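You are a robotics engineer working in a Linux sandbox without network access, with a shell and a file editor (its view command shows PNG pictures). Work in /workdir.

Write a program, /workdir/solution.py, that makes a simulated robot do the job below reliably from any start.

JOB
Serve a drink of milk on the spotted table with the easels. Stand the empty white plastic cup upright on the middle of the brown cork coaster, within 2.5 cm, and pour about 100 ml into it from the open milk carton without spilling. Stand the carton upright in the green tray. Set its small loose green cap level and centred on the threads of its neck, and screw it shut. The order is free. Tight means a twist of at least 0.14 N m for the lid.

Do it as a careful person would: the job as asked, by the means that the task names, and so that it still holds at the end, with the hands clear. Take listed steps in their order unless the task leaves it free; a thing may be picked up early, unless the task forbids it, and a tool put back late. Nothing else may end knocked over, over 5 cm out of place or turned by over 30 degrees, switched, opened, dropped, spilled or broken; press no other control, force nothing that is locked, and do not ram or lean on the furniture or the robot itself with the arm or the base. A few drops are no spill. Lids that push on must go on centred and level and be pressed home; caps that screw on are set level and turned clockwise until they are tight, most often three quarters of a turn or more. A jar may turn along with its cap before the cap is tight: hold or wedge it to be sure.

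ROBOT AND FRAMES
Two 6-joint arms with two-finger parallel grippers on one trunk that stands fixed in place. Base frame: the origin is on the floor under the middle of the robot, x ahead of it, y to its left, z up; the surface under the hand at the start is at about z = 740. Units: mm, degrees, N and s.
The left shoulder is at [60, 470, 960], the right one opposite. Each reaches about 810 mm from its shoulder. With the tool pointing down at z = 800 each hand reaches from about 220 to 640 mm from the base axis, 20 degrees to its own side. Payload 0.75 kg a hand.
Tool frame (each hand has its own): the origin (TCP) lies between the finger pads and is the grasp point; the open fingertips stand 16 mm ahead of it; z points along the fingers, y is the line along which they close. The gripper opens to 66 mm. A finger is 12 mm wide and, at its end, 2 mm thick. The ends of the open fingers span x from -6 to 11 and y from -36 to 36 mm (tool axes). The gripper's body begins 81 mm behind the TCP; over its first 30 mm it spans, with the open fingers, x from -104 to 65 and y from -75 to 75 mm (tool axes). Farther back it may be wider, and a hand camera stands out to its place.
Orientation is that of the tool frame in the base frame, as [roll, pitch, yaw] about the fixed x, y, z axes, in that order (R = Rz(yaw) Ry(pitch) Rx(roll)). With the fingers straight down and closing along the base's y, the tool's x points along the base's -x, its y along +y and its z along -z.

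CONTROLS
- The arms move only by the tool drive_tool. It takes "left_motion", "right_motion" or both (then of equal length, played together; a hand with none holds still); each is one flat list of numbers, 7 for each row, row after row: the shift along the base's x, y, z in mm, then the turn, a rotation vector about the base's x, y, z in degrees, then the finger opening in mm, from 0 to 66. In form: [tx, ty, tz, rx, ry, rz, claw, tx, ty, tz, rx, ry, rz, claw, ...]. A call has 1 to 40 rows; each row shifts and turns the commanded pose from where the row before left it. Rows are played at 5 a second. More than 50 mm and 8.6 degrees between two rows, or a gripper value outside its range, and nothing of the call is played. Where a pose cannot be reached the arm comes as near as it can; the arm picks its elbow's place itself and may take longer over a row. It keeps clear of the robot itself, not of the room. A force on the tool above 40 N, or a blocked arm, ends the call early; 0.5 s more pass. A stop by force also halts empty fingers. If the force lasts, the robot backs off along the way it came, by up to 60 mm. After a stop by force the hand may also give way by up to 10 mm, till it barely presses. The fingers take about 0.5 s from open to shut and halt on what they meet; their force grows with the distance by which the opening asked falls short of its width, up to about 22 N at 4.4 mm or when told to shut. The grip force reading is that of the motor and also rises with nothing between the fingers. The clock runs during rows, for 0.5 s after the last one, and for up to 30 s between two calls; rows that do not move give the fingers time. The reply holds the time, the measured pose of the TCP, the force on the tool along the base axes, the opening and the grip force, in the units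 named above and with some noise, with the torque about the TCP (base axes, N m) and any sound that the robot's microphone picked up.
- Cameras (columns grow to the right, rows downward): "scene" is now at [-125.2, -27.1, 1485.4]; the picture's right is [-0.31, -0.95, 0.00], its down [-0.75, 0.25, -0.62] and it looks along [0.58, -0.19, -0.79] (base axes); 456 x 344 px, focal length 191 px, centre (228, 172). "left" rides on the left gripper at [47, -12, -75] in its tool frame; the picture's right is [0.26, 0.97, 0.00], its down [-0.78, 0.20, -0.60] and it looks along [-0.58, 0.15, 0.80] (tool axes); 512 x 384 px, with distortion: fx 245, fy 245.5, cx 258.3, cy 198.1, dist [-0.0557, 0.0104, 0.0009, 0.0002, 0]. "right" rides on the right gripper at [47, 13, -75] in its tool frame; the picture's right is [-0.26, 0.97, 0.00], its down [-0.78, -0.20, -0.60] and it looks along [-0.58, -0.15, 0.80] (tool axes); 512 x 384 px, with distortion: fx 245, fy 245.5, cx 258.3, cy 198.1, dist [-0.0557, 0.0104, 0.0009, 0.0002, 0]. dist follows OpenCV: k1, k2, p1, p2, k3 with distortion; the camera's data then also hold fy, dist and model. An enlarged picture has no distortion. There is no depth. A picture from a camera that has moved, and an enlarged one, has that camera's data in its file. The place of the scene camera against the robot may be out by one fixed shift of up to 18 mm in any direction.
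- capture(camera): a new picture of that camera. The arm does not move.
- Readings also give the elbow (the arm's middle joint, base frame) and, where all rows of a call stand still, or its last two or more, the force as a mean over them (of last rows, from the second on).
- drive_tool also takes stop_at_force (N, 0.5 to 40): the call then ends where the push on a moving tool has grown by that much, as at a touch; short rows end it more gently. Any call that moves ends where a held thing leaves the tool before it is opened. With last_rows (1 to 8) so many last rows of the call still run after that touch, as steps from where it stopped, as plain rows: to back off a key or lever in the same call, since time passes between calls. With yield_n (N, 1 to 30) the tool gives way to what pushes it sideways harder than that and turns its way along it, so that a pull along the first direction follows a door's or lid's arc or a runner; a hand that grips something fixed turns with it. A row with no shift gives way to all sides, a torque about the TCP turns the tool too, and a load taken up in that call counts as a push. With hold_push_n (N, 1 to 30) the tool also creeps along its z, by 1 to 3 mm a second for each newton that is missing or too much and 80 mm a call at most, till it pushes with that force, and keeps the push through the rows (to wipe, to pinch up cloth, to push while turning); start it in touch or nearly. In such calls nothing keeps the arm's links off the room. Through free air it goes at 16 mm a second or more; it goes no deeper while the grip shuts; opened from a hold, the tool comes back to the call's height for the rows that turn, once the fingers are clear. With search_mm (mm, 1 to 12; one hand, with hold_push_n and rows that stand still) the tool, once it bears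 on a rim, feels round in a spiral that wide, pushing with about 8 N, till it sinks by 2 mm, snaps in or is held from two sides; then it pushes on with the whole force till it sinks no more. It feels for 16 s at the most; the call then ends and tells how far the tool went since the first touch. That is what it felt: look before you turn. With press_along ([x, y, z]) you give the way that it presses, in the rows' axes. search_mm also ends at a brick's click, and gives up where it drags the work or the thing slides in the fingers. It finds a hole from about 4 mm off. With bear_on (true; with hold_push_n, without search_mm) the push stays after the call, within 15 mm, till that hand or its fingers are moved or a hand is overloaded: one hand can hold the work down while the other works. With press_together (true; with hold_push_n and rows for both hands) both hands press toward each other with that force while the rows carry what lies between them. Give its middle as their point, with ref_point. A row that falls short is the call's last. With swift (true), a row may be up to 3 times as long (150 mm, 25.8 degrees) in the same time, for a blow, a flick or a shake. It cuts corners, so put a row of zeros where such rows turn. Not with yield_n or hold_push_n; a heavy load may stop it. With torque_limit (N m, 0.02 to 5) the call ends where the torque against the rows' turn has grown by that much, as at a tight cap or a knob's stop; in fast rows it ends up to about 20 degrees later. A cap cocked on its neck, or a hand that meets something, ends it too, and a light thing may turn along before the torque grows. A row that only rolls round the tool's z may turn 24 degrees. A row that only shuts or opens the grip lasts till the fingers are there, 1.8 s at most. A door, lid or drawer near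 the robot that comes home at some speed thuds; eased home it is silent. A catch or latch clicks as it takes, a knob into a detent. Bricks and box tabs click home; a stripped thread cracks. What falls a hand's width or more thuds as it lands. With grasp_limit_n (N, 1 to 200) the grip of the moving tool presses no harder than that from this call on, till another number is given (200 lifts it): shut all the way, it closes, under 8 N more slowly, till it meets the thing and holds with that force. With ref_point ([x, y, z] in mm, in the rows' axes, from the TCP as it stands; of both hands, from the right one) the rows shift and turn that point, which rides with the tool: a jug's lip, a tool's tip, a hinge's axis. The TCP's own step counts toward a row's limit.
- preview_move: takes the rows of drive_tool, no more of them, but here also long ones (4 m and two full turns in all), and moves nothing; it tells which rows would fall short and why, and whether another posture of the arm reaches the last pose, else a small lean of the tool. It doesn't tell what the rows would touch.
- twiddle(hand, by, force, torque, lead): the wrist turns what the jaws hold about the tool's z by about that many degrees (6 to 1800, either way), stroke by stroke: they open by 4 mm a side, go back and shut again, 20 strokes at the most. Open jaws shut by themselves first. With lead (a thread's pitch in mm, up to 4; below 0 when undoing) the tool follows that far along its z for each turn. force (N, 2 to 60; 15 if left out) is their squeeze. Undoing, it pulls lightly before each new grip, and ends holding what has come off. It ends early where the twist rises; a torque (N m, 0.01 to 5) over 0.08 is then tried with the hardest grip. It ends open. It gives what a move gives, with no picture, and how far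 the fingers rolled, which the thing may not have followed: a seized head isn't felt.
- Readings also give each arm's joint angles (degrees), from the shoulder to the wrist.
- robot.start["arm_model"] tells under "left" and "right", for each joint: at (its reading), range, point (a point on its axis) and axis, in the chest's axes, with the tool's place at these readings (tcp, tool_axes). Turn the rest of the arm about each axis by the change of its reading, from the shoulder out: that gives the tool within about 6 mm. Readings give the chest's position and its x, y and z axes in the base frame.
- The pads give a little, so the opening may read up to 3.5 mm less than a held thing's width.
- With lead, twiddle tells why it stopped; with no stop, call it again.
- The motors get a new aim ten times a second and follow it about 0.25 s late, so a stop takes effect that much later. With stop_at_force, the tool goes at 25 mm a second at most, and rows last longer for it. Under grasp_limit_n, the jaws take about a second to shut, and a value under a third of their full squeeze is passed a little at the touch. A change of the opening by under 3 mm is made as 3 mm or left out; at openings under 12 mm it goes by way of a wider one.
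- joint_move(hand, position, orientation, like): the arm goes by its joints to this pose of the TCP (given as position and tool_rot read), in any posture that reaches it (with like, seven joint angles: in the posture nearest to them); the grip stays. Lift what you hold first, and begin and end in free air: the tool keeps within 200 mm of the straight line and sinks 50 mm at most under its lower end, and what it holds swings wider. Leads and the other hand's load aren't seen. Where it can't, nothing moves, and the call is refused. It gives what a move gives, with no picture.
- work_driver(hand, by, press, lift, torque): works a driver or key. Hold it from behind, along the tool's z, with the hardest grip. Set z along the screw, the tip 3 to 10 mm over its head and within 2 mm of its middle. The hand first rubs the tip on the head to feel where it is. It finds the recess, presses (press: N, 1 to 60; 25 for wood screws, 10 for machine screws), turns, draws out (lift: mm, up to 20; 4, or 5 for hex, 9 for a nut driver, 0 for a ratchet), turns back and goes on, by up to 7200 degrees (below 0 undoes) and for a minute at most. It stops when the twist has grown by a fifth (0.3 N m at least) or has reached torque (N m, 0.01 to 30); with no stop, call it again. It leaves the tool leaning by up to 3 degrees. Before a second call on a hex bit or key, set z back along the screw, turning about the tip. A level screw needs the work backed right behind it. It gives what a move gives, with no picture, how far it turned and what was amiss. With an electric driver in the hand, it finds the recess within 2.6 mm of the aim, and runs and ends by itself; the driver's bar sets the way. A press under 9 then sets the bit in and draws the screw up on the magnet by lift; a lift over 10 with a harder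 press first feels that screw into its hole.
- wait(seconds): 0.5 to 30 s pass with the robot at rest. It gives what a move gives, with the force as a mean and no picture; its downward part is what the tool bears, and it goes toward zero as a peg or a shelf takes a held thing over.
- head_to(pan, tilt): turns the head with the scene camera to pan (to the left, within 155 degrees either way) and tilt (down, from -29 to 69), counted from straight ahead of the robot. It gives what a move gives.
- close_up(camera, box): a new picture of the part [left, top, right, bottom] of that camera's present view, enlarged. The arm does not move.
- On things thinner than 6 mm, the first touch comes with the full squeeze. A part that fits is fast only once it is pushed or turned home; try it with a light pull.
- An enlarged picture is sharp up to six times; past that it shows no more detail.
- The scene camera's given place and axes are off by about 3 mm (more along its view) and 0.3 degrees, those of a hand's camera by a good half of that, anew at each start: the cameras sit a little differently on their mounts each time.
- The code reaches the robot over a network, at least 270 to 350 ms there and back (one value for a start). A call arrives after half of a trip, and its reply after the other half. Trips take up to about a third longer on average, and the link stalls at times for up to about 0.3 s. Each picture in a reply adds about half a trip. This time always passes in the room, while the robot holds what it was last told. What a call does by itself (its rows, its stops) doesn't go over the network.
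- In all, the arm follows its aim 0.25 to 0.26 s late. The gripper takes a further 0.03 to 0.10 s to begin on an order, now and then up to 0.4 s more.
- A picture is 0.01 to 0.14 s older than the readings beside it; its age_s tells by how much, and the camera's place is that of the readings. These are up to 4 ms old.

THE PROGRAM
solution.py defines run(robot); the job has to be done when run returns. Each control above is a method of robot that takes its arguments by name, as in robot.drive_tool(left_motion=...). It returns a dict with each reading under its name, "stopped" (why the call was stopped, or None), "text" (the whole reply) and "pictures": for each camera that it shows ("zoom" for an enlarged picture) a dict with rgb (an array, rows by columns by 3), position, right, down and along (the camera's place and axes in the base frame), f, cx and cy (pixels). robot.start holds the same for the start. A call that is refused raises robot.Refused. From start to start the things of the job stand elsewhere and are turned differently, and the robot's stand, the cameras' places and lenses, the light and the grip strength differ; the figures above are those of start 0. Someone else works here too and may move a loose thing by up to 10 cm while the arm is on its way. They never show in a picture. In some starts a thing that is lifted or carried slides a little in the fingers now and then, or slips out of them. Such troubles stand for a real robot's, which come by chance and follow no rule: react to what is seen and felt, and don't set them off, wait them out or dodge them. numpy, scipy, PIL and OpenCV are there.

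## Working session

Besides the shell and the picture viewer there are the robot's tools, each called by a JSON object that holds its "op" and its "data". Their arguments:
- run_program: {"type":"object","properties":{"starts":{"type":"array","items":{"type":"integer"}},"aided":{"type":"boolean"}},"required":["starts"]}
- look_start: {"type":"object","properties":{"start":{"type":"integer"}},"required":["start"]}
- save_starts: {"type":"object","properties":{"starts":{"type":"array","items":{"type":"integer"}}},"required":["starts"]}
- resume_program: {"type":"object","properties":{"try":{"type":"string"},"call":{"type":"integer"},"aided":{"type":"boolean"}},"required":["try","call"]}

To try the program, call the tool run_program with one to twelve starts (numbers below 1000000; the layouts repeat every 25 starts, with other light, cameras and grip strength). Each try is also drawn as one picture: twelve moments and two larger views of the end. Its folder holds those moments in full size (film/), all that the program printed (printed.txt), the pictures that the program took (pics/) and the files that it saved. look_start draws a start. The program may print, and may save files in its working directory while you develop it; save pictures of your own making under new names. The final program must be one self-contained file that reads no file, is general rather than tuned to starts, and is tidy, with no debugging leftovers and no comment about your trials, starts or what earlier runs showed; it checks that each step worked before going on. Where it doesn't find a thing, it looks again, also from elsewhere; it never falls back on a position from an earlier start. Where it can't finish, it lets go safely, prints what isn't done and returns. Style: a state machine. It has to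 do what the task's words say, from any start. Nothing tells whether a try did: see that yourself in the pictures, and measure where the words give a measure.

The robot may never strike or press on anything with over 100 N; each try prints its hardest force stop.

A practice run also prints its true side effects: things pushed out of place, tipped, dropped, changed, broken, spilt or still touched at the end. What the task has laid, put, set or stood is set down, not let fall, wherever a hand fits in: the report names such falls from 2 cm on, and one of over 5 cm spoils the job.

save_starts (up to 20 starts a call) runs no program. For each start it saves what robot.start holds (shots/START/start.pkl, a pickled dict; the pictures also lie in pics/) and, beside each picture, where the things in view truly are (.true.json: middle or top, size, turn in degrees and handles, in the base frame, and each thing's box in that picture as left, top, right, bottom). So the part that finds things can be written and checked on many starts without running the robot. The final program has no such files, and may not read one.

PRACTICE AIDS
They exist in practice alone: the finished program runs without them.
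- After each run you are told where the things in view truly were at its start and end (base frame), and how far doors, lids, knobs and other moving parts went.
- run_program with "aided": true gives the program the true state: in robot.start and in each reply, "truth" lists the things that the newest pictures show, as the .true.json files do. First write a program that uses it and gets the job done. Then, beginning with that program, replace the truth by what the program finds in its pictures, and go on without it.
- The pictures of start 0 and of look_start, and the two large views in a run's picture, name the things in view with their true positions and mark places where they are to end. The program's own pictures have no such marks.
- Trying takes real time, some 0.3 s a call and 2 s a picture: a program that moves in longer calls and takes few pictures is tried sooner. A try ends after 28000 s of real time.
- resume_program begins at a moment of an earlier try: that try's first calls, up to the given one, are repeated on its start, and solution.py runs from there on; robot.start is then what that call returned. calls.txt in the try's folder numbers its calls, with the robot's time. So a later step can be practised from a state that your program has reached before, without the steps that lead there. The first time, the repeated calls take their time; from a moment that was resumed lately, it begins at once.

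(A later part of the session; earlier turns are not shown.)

```bash
cd /workdir; ls -la . src exp tools; wc -l src/*.py; cat src/10_geometry.py src/20_cameras.py
```

```text
.:
total 568
drwxr-xr-x 10 agent agent   4096 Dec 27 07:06 .
drwxr-xr-x 22 root  root    4096 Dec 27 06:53 ..
drwxr-xr-x  2 agent agent   4096 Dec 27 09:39 exp
drwxr-xr-x  2 agent agent   4096 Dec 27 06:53 pics
drwxr-xr-x 22 agent agent   4096 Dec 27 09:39 runs
drwxr-xr-x 27 agent agent   4096 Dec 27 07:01 shots
-rw-r--r--  1 agent agent 539836 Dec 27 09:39 solution.py
drwxr-xr-x  2 agent agent   4096 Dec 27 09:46 src
drwxr-xr-x  3 agent agent   4096 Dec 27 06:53 start0
drwxr-xr-x  2 agent agent   4096 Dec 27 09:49 tools
drwxr-xr-x  2 agent agent   4096 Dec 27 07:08 view

exp:
total 80
drwxr-xr-x  2 agent agent 4096 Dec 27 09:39 .
drwxr-xr-x 10 agent agent 4096 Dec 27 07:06 ..
-rw-r--r--  1 agent agent 4617 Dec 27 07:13 base.py
-rw-r--r--  1 agent agent 1636 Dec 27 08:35 dev.py
-rw-r--r--  1 agent agent 1342 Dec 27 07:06 e1.py
-rw-r--r--  1 agent agent  940 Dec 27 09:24 e10.py
-rw-r--r--  1 agent agent  987 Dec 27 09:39 e11.py
-rw-r--r--  1 agent agent 1456 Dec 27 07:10 e2.py
-rw-r--r--  1 agent agent 2959 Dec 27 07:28 e3.py
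-rw-r--r--  1 agent agent 1136 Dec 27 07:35 e4.py
-rw-r--r--  1 agent agent 1198 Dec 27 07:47 e5.py
-rw-r--r--  1 agent agent 2133 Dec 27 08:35 e6.py
-rw-r--r--  1 agent agent 1843 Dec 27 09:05 e7.py
-rw-r--r--  1 agent agent 1008 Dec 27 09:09 e8.py
-rw-r--r--  1 agent agent 1955 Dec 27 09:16 e9.py
-rw-r--r--  1 agent agent 4664 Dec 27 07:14 vis.py
-rw-r--r--  1 agent agent 6235 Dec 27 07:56 x.py

src:
total 76
drwxr-xr-x  2 agent agent  4096 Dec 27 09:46 .
drwxr-xr-x 10 agent agent  4096 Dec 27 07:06 ..
-rw-r--r--  1 agent agent  3921 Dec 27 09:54 10_geometry.py
-rw-r--r--  1 agent agent  9456 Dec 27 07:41 20_cameras.py
-rw-r--r--  1 agent agent 11170 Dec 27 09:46 25_things.py
-rw-r--r--  1 agent agent 14023 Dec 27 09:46 30_arm.py
-rw-r--r--  1 agent agent  6397 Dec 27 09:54 40_room.py
-rw-r--r--  1 agent agent  1995 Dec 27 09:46 45_milk.py
-rw-r--r--  1 agent agent  9701 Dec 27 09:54 50_plan.py

tools:
total 6972
drwxr-xr-x  2 agent agent    4096 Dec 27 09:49 .
drwxr-xr-x 10 agent agent    4096 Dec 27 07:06 ..
-rwxr-xr-x  1 agent agent     243 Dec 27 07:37 b.sh
-rw-r--r--  1 agent agent    1272 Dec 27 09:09 c1.py
-rw-r--r--  1 agent agent   30156 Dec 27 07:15 cal.pkl
-rw-r--r--  1 agent agent    1015 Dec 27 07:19 col.py
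-rw-r--r--  1 agent agent    1259 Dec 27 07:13 fr.py
-rw-r--r--  1 agent agent    1190 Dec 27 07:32 hull.py
-rw-r--r--  1 agent agent    1396 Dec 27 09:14 j1.py
-rw-r--r--  1 agent agent    2315 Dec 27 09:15 j2.py
-rw-r--r--  1 agent agent    1335 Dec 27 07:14 lat.py
-rw-r--r--  1 agent agent    1224 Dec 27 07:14 lat2.py
-rw-r--r--  1 agent agent    1244 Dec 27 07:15 lat3.py
-rw-r--r--  1 agent agent    1172 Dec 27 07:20 lat4.py
-rw-r--r--  1 agent agent    1367 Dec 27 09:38 lay.py
-rw-r--r--  1 agent agent    1328 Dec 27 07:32 lib.py
-rw-r--r--  1 agent agent     651 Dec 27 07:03 mont.py
-rw-r--r--  1 agent agent     806 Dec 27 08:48 p1.py
-rw-r--r--  1 agent agent    1740 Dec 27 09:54 pl.py
-rw-r--r--  1 agent agent    1908 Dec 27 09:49 pl2.py
-rwxr-xr-x  1 agent agent     246 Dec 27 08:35 r.sh
-rw-r--r--  1 agent agent    1254 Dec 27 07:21 t1.py
-rw-r--r--  1 agent agent     541 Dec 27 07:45 t10.py
-rw-r--r--  1 agent agent    1488 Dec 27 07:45 t11.py
-rw-r--r--  1 agent agent     702 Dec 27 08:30 t12.py
-rw-r--r--  1 agent agent     298 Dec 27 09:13 t13.py
-rw-r--r--  1 agent agent     632 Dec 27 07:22 t2.py
-rw-r--r--  1 agent agent     228 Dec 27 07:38 t3.py
-rw-r--r--  1 agent agent     984 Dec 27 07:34 t4.py
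-rw-r--r--  1 agent agent    1308 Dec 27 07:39 t5.py
-rw-r--r--  1 agent agent     993 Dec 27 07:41 t6.py
-rw-r--r--  1 agent agent    1527 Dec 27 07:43 t7.py
-rw-r--r--  1 agent agent    1787 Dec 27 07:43 t8.py
-rw-r--r--  1 agent agent     948 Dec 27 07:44 t9.py
-rw-r--r--  1 agent agent     653 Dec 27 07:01 truth.py
-rw-r--r--  1 agent agent    1182 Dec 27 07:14 u.py
-rw-r--r--  1 agent agent 6962159 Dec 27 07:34 v8.pkl
  134 src/10_geometry.py
  189 src/20_cameras.py
  208 src/25_things.py
  279 src/30_arm.py
  123 src/40_room.py
   48 src/45_milk.py
  182 src/50_plan.py
 1163 total
"""Serves a drink of milk: cup onto the coaster, 100 ml poured, carton into the tray, cap screwed on.

Units are mm, degrees and s. All places are kept in one table frame, which is tied to the
spots of the tablecloth: every picture that shows spots gives its camera's true pose, and
so corrects the arms' readings.
"""
import copy
from collections import Counter, namedtuple
from itertools import islice, product

import cv2
import numpy as np
from scipy import ndimage
from scipy.optimize import least_squares
from scipy.spatial.transform import Rotation

TABLE = 740.0
UP = np.array([0.0, 0.0, 1.0])


class Trouble(Exception):
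    """A step did not work; it may be tried again."""


class Stopped(Trouble):
    """The robot ended a move early."""


# ---------------------------------------------------------------- geometry

def turn(vector):
    return Rotation.from_rotvec(np.radians(vector)).as_matrix()


def turn_of(matrix):
    return np.degrees(Rotation.from_matrix(matrix).as_rotvec())


def about_z(angle):
    c, s = np.cos(np.radians(angle)), np.sin(np.radians(angle))
    return np.array([[c, -s, 0.0], [s, c, 0.0], [0.0, 0.0, 1.0]])


def about_y(angle):
    c, s = np.cos(np.radians(angle)), np.sin(np.radians(angle))
    return np.array([[c, 0.0, s], [0.0, 1.0, 0.0], [-s, 0.0, c]])


def wrap(angle, period=360.0):
    return (angle + period / 2) % period - period / 2


def length(vector):
    return np.linalg.norm(vector, axis=-1)


def unit(vector):
    return vector / length(vector)[..., None]


def heading_of(vector):
    return np.degrees(np.arctan2(vector[1], vector[0]))


def circle(radius, z=0.0, count=48):
    angles = np.arange(count) * 2 * np.pi / count
    return np.c_[radius * np.cos(angles), radius * np.sin(angles), np.full(count, z)]


def rectangle(half_x, half_y, z=0.0):
    return np.array([[half_x, half_y, z], [-half_x, half_y, z], [-half_x, -half_y, z], [half_x, -half_y, z]])


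class Pose:
    """A place and an orientation; `a @ b` chains poses, `a.apply(x)` maps points."""

    def __init__(self, p=(0.0, 0.0, 0.0), R=np.eye(3)):
        self.p, self.R = np.array(p, float), np.array(R, float)

    def __matmul__(self, other):
        return Pose(self.apply(other.p), self.R @ other.R)

    def apply(self, points):
        return np.asarray(points, float) @ self.R.T + self.p

    def local(self, points):
        return (np.asarray(points, float) - self.p) @ self.R

    def inverse(self):
        return Pose(-self.p @ self.R, self.R.T)

    def shifted(self, shift):
        return Pose(self.p + shift, self.R)

    def ahead(self, distance):
        return self.shifted(distance * self.R[:, 2])

    def turned(self, vector, centre=None):
        centre = self.p if centre is None else centre
        R = turn(vector)
        return Pose(centre + R @ (self.p - centre), R @ self.R)

    def towards(self, other, part):
        return Pose(self.p + part * (other.p - self.p), turn(part * turn_of(other.R @ self.R.T)) @ self.R)

    def gap(self, other):
        """Shift and turn that lead to the other pose."""
        return np.r_[other.p - self.p, turn_of(other.R @ self.R.T)]

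    def at_height(self, z):
        return Pose((*self.p[:2], z), self.R)

    def upright(self):
        """The same place, with the z axis stood up by the shortest turn."""
        axis = np.cross(self.R[:, 2], UP)
        return self.turned(axis * self.tilt / max(length(axis), 1e-9))

    @property
    def yaw(self):
        return heading_of(self.R[:, 0])

    @property
    def tilt(self):
        return np.degrees(np.arccos(np.clip(self.R[2, 2], -1, 1)))


def standing(x, y, z, yaw=0.0):
    return Pose((x, y, z), about_z(yaw))


def aimed(point, heading, pitch, flipped=False):
    """Tool pose pointing along `heading`, `pitch` below the level; flipped has the camera on top."""
    return Pose(point, about_z(heading) @ about_y(90 + pitch) @ about_z(180 * flipped))


# ---------------------------------------------------------------- cameras and the cloth

class View:
    """A picture with its camera model."""

    def __init__(self, picture):
        self.rgb = np.ascontiguousarray(picture["rgb"], np.uint8)
        u, _, v = np.linalg.svd(np.array([picture["right"], picture["down"], picture["along"]], float).T)
        self.pose = Pose(picture["position"], u @ v)
        self.focal = np.array([picture["f"], picture.get("fy", picture["f"])], float)
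        self.centre = np.array([picture["cx"], picture["cy"]], float) - 0.5
        self.dist = np.array(picture["dist"], float) if "dist" in picture else None
        self.size = np.array(self.rgb.shape[1::-1])

    def placed(self, pose):
        view = copy.copy(self)
        view.pose = pose
        return view

    def project(self, points):
        d = self.pose.local(points)
        depth = np.maximum(d[..., 2], 1e-3)
        x, y = d[..., 0] / depth, d[..., 1] / depth
        if self.dist is not None:
            k1, k2, p1, p2, k3 = self.dist
            r2 = np.minimum(x * x + y * y, 3.0)
            gain = 1 + r2 * (k1 + r2 * (k2 + r2 * k3))
            skew_x, skew_y = np.clip(x, -2, 2), np.clip(y, -2, 2)
            x, y = (x * gain + 2 * p1 * skew_x * skew_y + p2 * (r2 + 2 * skew_x ** 2),
                    y * gain + 2 * p2 * skew_x * skew_y + p1 * (r2 + 2 * skew_y ** 2))
        return np.clip(np.stack([x, y], -1) * self.focal + self.centre, -2e4, 2e4)

    def rays(self, pixels):
        flat = (np.asarray(pixels, float) - self.centre) / self.focal
        if self.dist is not None:
            flat = cv2.undistortPoints(flat.reshape(-1, 1, 2), np.eye(3), self.dist).reshape(flat.shape)
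        return unit(np.concatenate([flat, np.ones(flat.shape[:-1] + (1,))], -1) @ self.pose.R.T)

    def on_level(self, pixels, z):
        rays = self.rays(pixels)
        return self.pose.p + rays * ((z - self.pose.p[2]) / rays[..., 2])[..., None]

    def shows(self, pixels, margin=1):
        return np.all((pixels >= margin) & (pixels <= self.size - 1 - margin), -1)

    def box(self, point, radius):
        """The part of the picture, in its own shape, that holds a ball round the point."""
        depth = max(self.pose.local(point)[2], radius)
        half = self.size / 2 * np.clip(2 * radius * self.focal[0] / depth / self.size[1], 1 / 6, 1)
        middle = np.clip(self.project(point), half, self.size - half)
        return [int(round(x)) for x in (*(middle - half), *(middle + half))]

    def sample(self, pixels):
        grid = np.asarray(pixels, np.float32)
        return cv2.remap(self.rgb.astype(np.float32), grid[..., 0], grid[..., 1], cv2.INTER_LINEAR,
                         borderMode=cv2.BORDER_REPLICATE)

    def from_above(self, low, high, z, step):
        """The level z as a map: colours, the points they belong to, and where the picture covers it."""
        x, y = np.meshgrid(np.arange(low[0], high[0], step), np.arange(low[1], high[1], step), indexing="ij")
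        points = np.stack([x, y, np.full(x.shape, float(z))], -1)
        pixels = self.project(points)
        return self.sample(pixels), points, self.shows(pixels)


def disc(radius):
    return cv2.getStructuringElement(cv2.MORPH_ELLIPSE, (2 * radius + 1, 2 * radius + 1))


class Cloth:
    """The tablecloth's lattice of spots. The spots' differing shades tell one from the other."""

    CELL = 43.7 * np.array([[0.0, 1.0], [0.6, 0.5]])
    INDEX = np.linalg.inv(CELL)

    def __init__(self):
        self.origin = None
        self.known = []

    @staticmethod
    def spots(view):
        """Rays to the spots in a picture."""
        step = 1.25
        colour, points, covered = view.from_above((100, -800), (900, 800), TABLE, step)
        colour = cv2.GaussianBlur(colour, (0, 0), 0.8)
        red = colour[..., 0]
        dark = 1 - red / np.maximum(cv2.morphologyEx(red, cv2.MORPH_CLOSE, disc(7)), 1)
        _, _, stats, centres = cv2.connectedComponentsWithStats(((dark > 0.15) & covered).astype(np.uint8))
        rows, cols = np.mgrid[-9:10, -9:10]
        radius = np.hypot(rows, cols)
        ring, core = (radius > 6.5) & (radius < 9), radius < 6.5
        found = []
        for stat, centre in zip(stats[1:], centres[1:]):
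            col, row = np.round(centre).astype(int)
            patch = np.s_[row - 9:row + 10, col - 9:col + 10]
            if not 12 < stat[4] < 130 or max(stat[2:4]) > 17 or min(row, col) < 9:
                continue
            if covered[patch].shape != ring.shape or not covered[patch][ring].all():
                continue
            around = colour[patch][ring]
            r, g, b = around.mean(0)
            if around[:, 0].min() < 0.72 * r or r < 55 or b < 0.6 * r or g > 1.1 * r:
                continue
            depth = dark[patch] * core
            weight = np.maximum(depth - 0.4 * depth.max(), 0)
            found.append(points[row, col] + step * np.array([(weight * rows).sum(), (weight * cols).sum(), 0]) / weight.sum())
        return unit(np.reshape(found, (-1, 3)) - view.pose.p)

    @classmethod
    def nearest(cls, points):
        """Indices of the lattice nodes nearest to points."""
        corners = np.floor(points @ cls.INDEX)[:, None] + np.array([[0, 0], [0, 1], [1, 0], [1, 1]])
        best = np.argmin(length(corners @ cls.CELL - points[:, None]), 1)
        return corners[np.arange(len(points)), best]

    @classmethod
    def fit(cls, rays, height, doubt):
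        """Turn, place (up to a lattice step) and height of a camera, and how well they are known."""
        def ground(x):
            d = rays @ turn(x[3:]).T
            return x[:2] - d[:, :2] / d[:, 2:] * x[2]

        angles = np.linspace(-doubt, doubt, 2 * int(max(doubt, 2.5) + 0.5) + 1)
        turns = np.stack(np.meshgrid(angles, angles, angles), -1).reshape(-1, 3)
        d = np.einsum("nij,kj->nki", turn(turns), rays)
        phase = -d[..., :2] / d[..., 2:] @ (2 * np.pi * np.c_[cls.INDEX, cls.INDEX.sum(1)])
        guesses = []
        for h in height + height * np.linspace(-0.036, 0.036, 7):
            waves = np.exp(1j * (phase * h).astype(np.float32)).sum(1)
            strength = np.abs(waves).sum(1)
            for i in np.argsort(-strength)[:2]:
                guesses.append((strength[i], np.r_[-np.angle(waves[i, :2]) / (2 * np.pi) @ cls.CELL, h, turns[i]]))
        best = None
        for _, x in sorted(guesses, key=lambda guess: -guess[0])[:4]:
            for scale in (3.0, 1.5, 0.7, 0.4):
                nodes = cls.nearest(ground(x))
                result = least_squares(lambda x: (ground(x) - nodes @ cls.CELL).ravel(), x,
                                       loss="cauchy", f_scale=scale, max_nfev=15)
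                x = result.x
            miss = length(result.fun.reshape(-1, 2))
            score = np.exp(-miss ** 2 / 2).sum()
            if best is None or score > best[0]:
                spread = 0.2 * np.linalg.inv(result.jac.T @ result.jac + 1e-6 * np.eye(6))
                best = score, x, spread, np.sum(miss < 1.2)
        return best[1:]

    def shades(self, view):
        """Brightness of each spot against the cloth round it; nan where it is hidden."""
        nodes = self.origin + np.mgrid[-35:20, 0:36].reshape(2, -1).T @ self.CELL
        pixels = view.project(np.c_[nodes, np.full(len(nodes), TABLE)][:, None] + np.r_[[[0, 0, 0]], circle(10, 0, 8)])
        red = view.sample(pixels)[..., 0]
        around = red[:, 1:].mean(1)
        plain = view.shows(pixels).all(1) & (red[:, 1:].min(1) > 0.8 * around) & (around > 70)
        return np.where(plain, red[:, 0] / np.maximum(around, 1), np.nan)

    def likeness(self, views, camera):
        total = 0.0
        for seen in (self.shades(view.placed(camera)) for view in views):
            for known in self.known:
                both = np.isfinite(seen + known)
                if both.sum() > 10:
                    total += np.corrcoef(seen[both], known[both])[0, 1] * both.sum() / 10
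        return total

    def locate(self, views, doubt, reach):
        """True pose and covariance of the camera that took the views, or None if the spots don't tell.

        The views' own pose may be out by `doubt` degrees and by `reach` mm. The first camera fixes the frame.
        """
        guess = views[0].pose
        rays = np.concatenate([self.spots(view) for view in views])
        if len(rays) < 10:
            return None
        x, spread, agreeing = self.fit(rays, guess.p[2] - TABLE, doubt)
        if agreeing < max(10, 0.35 * len(rays)) or length(x[3:]) > 2 * doubt + 1:
            return None
        R = turn(x[3:]) @ guess.R
        if self.origin is None:
            self.origin = guess.p[:2] - x[:2]
            self.known = [self.shades(view.placed(Pose((*guess.p[:2], TABLE + x[2]), R))) for view in views]
        steps = self.nearest((guess.p[:2] - self.origin - x[:2])[None]) + np.mgrid[-2:3, -2:3].reshape(2, -1).T
        cameras = [Pose((*place, TABLE + x[2]), R) for place in self.origin + x[:2] + steps @ self.CELL
                   if length(place - guess.p[:2]) < reach]
        if len(cameras) > 1:
            scores = [self.likeness(views, camera) - (2 * length((camera.p - guess.p)[:2]) / reach) ** 2 / 2 for camera in cameras]
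            second, best = np.argsort(scores)[-2:]
            cameras = [cameras[best]] if scores[best] - scores[second] > 1.5 else []
        return (cameras[0], spread) if cameras else None
```

```bash
cd /workdir; cat src/25_things.py
```

```text
# ---------------------------------------------------------------- finding things

def logs(rgb):
    return np.log(rgb + 8.0)


def green(rgb):
    light = logs(rgb)
    return np.clip((light[..., 1] - np.maximum(light[..., 0], light[..., 2])) / 0.3, 0, 1)


def pale(rgb):
    return 1 - green(rgb)


def brown(rgb):
    light = logs(rgb)
    return np.clip((light[..., 0] - light[..., 2] - 0.38) / 0.3, 0, 1) * (rgb[..., 0] > rgb[..., 1])


def black(rgb):
    return -rgb.max(-1) / 150


def silhouette(corners, view, pose):
    """Points along the outline of a convex body, in its own frame, and the outward normals across the sight lines."""
    hull = cv2.convexHull(view.project(pose.apply(corners)).astype(np.float32), returnPoints=False)[:, 0]
    points, tangents = [], []
    for start, end in zip(corners[hull], corners[np.roll(hull, -1)]):
        count = int(length(end - start) / 2.5) + 1
        points.append(start + (np.arange(count) + 0.5)[:, None] / count * (end - start))
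        tangents.append(np.tile(end - start, (count, 1)))
    points = np.concatenate(points)
    return points, unit(np.cross(np.concatenate(tangents) @ pose.R.T, pose.apply(points) - view.pose.p))


def trace(view, points, normals, shade, reach):
    """How far out the edge lies across each outline point, how strong it is, and whether that place is in view.

    The edge is where `shade` falls; with no shade, it is any change of colour.
    """
    pixel = np.mean(length(points - view.pose.p)) / view.focal[0]
    reach = max(reach, 1.5 * pixel)
    step = max(pixel / 2, reach / 20)
    offsets = step * np.arange(-int(reach / step) - 4, int(reach / step) + 5)
    pixels = view.project(points[:, None] + offsets[:, None] * normals[:, None])
    colour = cv2.GaussianBlur(view.sample(pixels), (5, 3), 1.0, sigmaY=0.7)
    if shade is None:
        fall = 4 * length(logs(colour[:, :-4]) - logs(colour[:, 4:]))
    else:
        fall = shade(colour[:, :-4]) - shade(colour[:, 4:])
    offsets, rows = offsets[2:-2], np.arange(len(points))
    peak = 1 + np.argmax((fall * np.exp(-0.5 * (offsets / reach) ** 2))[:, 1:-1], 1)
    before, at, after = (fall[rows, peak + i] for i in (-1, 0, 1))
    finer = np.clip(0.5 * (after - before) / np.maximum(2 * at - before - after, 1e-6), -1, 1)
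    return offsets[peak] + step * finer, at, view.shows(pixels).all(1) & ((colour.max(2).min(1) > 38) | (shade is black))


def hidden(view, points, hiders):
    """Which points lie behind any of the convex bodies that are given by their corners."""
    pixels = view.project(points)
    behind = np.zeros(pixels.shape[:-1], bool)
    for corners in hiders:
        hull = cv2.convexHull(view.project(corners).astype(np.float32))[:, 0]
        edges = np.roll(hull, -1, 0) - hull
        inward = np.c_[-edges[:, 1], edges[:, 0]]
        behind |= np.all(pixels @ inward.T > np.sum(hull * inward, 1), -1)
    return behind


def plan_view(views, z, hiders=(), step=2.0):
    """The work area at one level, seen from above: colours, their points, and where anything is known."""
    maps = [view.from_above((160, -520), (760, 520), z, step) for view in views]
    colour, points, known = np.zeros_like(maps[0][0]), maps[0][1], np.zeros_like(maps[0][2])
    for view, (part, _, covered) in zip(views, maps):
        covered = covered & ~hidden(view, points, hiders) & ((part.max(-1) > 75) | (green(part) > 0.5) | ~known)
        colour[covered] = part[covered]
        known |= covered
    return colour, points, known & ((colour.max(-1) > 75) | (green(colour) > 0.5))


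class Shape:
    """A thing's convex parts, each with the shade that tells it from what lies round it."""

    def __init__(self, *parts):
        self.parts = parts

    def fit(self, pose, views, doubt=(5, 5, 0, 0, 0, 5), reaches=(6, 4, 2.5, 1.5, 1.5), hiders=()):
        """The pose at which the outlines lie on the pictures' edges, and the share of them that does.

        `doubt` tells how far the given pose may be out, along and about its own axes.
        """
        start, share = pose, 0.0
        axes = np.kron(np.eye(2), pose.R)
        stiffness = axes @ np.diag(1 / np.maximum(np.array(doubt, float), 1e-3) ** 2) @ axes.T
        for reach in reaches:
            rows, misses, grains, total, visible = [], [], [], 0, 0
            for view in views:
                for corners, shade in self.parts:
                    points, normals = silhouette(corners, view, pose)
                    points = pose.apply(points)
                    miss, strength, shown = trace(view, points, normals, shade, reach)
                    shown &= ~hidden(view, points, hiders)
                    good = shown & (strength > 0.15)
                    rows.append(np.c_[normals, np.radians(np.cross(points - pose.p, normals))][good])
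                    misses.append(miss[good])
                    grains.append(np.maximum(length(points[good] - view.pose.p) / view.focal[0], 1.0))
                    total, visible = total + len(points), visible + shown.sum()
            rows, misses, grains = map(np.concatenate, (rows, misses, grains))
            change = np.zeros(6)
            for _ in range(6):
                weights = 1 / (1 + ((misses - rows @ change) / (0.35 * reach * grains)) ** 2) ** 2
                change = np.linalg.solve(rows.T * weights @ rows + stiffness,
                                         rows.T * weights @ misses + stiffness @ pose.gap(start))
            pose = pose.shifted(change[:3]).turned(change[3:])
            share = np.sum(np.abs(misses - rows @ change) < 0.8 * grains) / max(visible, 0.7 * total)
        return pose, share


class Kind(Shape):
    """A thing that stands on the table: its outlines, its box, and its look from above at one level."""

    def __init__(self, name, parts, size, level, round_=False, hole=0.0):
        super().__init__(*parts)
        self.name, self.level, self.round, self.hole = name, level, round_, hole
        self.half = np.array(size, float) / 2

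    def corners(self, pose, margin=0.0):
        half_x, half_y, half_z = self.half + margin
        if self.round:
            return pose.apply(np.r_[circle(half_x, 2 * half_z - margin, 16), circle(0.7 * half_x, 0, 16)])
        return pose.apply(np.r_[rectangle(half_x, half_y), rectangle(half_x, half_y, 2 * half_z - margin)])

    def scores(self, colour, known, yaw):
        """How well the plan view, at each place, has the thing's colour inside its outline and not outside."""
        reach = int(length(self.half[:2]) / 2) + 8
        x, y = np.moveaxis(2.0 * np.moveaxis(np.mgrid[-reach:reach + 1, -reach:reach + 1], 0, -1) @ about_z(yaw)[:2, :2], -1, 0)
        radius = np.hypot(x, y)
        out = radius - self.half[0] if self.round else np.maximum(abs(x) - self.half[0], abs(y) - self.half[1])
        shade = self.parts[0][1]
        if shade is None:
            return rim_scores(colour, known, abs(out) < 1.5, np.arctan2(y, x))
        zones = [((out < -1) & (radius >= 1.4 * self.hole), 1.0), ((out > 3) & (out < 13), -1.0), (radius < self.hole, -0.6)]
        zones = [(zone, weight) for zone, weight in zones if zone.any()]
        kernel = sum(weight * zone / zone.sum() for zone, weight in zones) / sum(abs(weight) for _, weight in zones)
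        return cv2.filter2D((2 * shade(colour) - 1) * known, -1, kernel, borderType=cv2.BORDER_CONSTANT)

    def search(self, views, hiders=(), base=TABLE):
        """The best fitting pose anywhere in the views and the share of its outline that is seen, or None."""
        colour, points, known = plan_view(views, base + self.level, hiders)
        yaws = [0] if self.round else np.arange(0, 180, 7.5)
        scores = np.array([self.scores(colour, known, yaw) for yaw in yaws])
        best, found = scores.max(0), []
        for _ in range(3):
            row, col = np.unravel_index(np.argmax(best), best.shape)
            if best[row, col] < 0.3:
                break
            guess = standing(*points[row, col, :2], base, yaws[np.argmax(scores[:, row, col])])
            showing = [view for view in views if view.shows(view.project(points[row, col]), -30)]
            pose, share = self.fit(guess, showing, hiders=hiders)
            found.append((best[row, col] + share, pose, share))
            best[max(row - 15, 0):row + 16, max(col - 15, 0):col + 16] = 0
        return max(found, key=lambda option: option[0])[1:] if found else None


def rim_scores(colour, known, ring, angles):
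    """How well the plan view's edges, at each place, run along a ring."""
    light = cv2.GaussianBlur(logs(colour), (0, 0), 0.7)
    slope = cv2.Sobel(light, -1, 0, 1) + 1j * cv2.Sobel(light, -1, 1, 0)
    edge = (slope ** 2).sum(-1) / ((abs(slope) ** 2).sum(-1) + 0.02) * cv2.erode(known.astype(np.uint8), disc(2))
    return sum(cv2.filter2D(part, -1, ring * wave(2 * angles) / ring.sum(), borderType=cv2.BORDER_CONSTANT)
               for part, wave in ((edge.real.astype(np.float32), np.cos), (edge.imag.astype(np.float32), np.sin)))


CARTON_TOP, NECK_TOP, NECK_RADIUS, LIP_RADIUS = 192.0, 203.5, 10.7, 9.25
CUP_HEIGHT, CUP_RADIUS, CUP_FOOT = 83.0, 35.0, 22.8
CAP_HEIGHT, TRAY_FLOOR, COASTER_HEIGHT = 11.0, 4.0, 4.0

NECK = np.r_[circle(16.2, CARTON_TOP + 0.8), circle(NECK_RADIUS, NECK_TOP)]
CARTON = Kind("carton", [(rectangle(44.7, 29.2, CARTON_TOP), green), (NECK, pale)], (90, 61, CARTON_TOP), CARTON_TOP, hole=13.0)
CUP = Kind("cup", [(circle(CUP_RADIUS, CUP_HEIGHT), None), (np.r_[circle(CUP_RADIUS, CUP_HEIGHT), circle(CUP_FOOT)], None)],
           (70, 70, CUP_HEIGHT), CUP_HEIGHT, round_=True)
COASTER = Kind("coaster", [(np.r_[rectangle(44.7, 44.7), rectangle(44.7, 44.7, COASTER_HEIGHT)], brown)], (90, 90, 4), 3.0)
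TRAY = Kind("tray", [(np.r_[rectangle(100, 80), rectangle(100, 80, 25)], green)], (204, 160, 25), 13.0)
CAP = Kind("cap", [(np.r_[circle(13.7, 0.7), circle(13.4, 8.5), circle(12.3, CAP_HEIGHT - 0.5)], green)], (28, 28, CAP_HEIGHT), 6.0, round_=True)
CARTON_BODY = Shape((np.r_[rectangle(44.7, 29.5, 5), rectangle(44.7, 29.5, CARTON_TOP)], None))
FINGERS = Shape(*[(np.array([[-1.7, 33.1, 16], [8.7, 33.1, 16], [11.5, 46.5, -4], [-8.5, 34.9, -4]]) * (1, side, 1), black)
                  for side in (1, -1)])


def find_easels(views, hiders=()):
    """The front and the two ends of each easel's ledge, as (x, least y, most y)."""
    colour, points, known = plan_view(views, TABLE + 35, hiders)
    wood = ((brown(colour) > 0.4) & known).astype(np.uint8)
    wood = cv2.morphologyEx(wood, cv2.MORPH_CLOSE, np.ones((1, 5), np.uint8))
    bars = cv2.morphologyEx(wood, cv2.MORPH_OPEN, np.ones((3, 70), np.uint8))
    count, labels = cv2.connectedComponents(bars)
    ledges = []
    for label in range(1, count):
        front = np.argmax((labels == label).any(1))
        band = (labels[front:front + 12] == label).any(0)
        runs, _ = ndimage.label(band | ~known[front:front + 12].any(0))
        ends = points[front, np.isin(runs, runs[band]), 1][[0, -1]]
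        ledges.append((points[front, 0, 0], *ends))
    return [(x, low, high) for x, low, high in ledges
            if not any(other[0] < x and other[1] < (low + high) / 2 < other[2] for other in ledges)]
```

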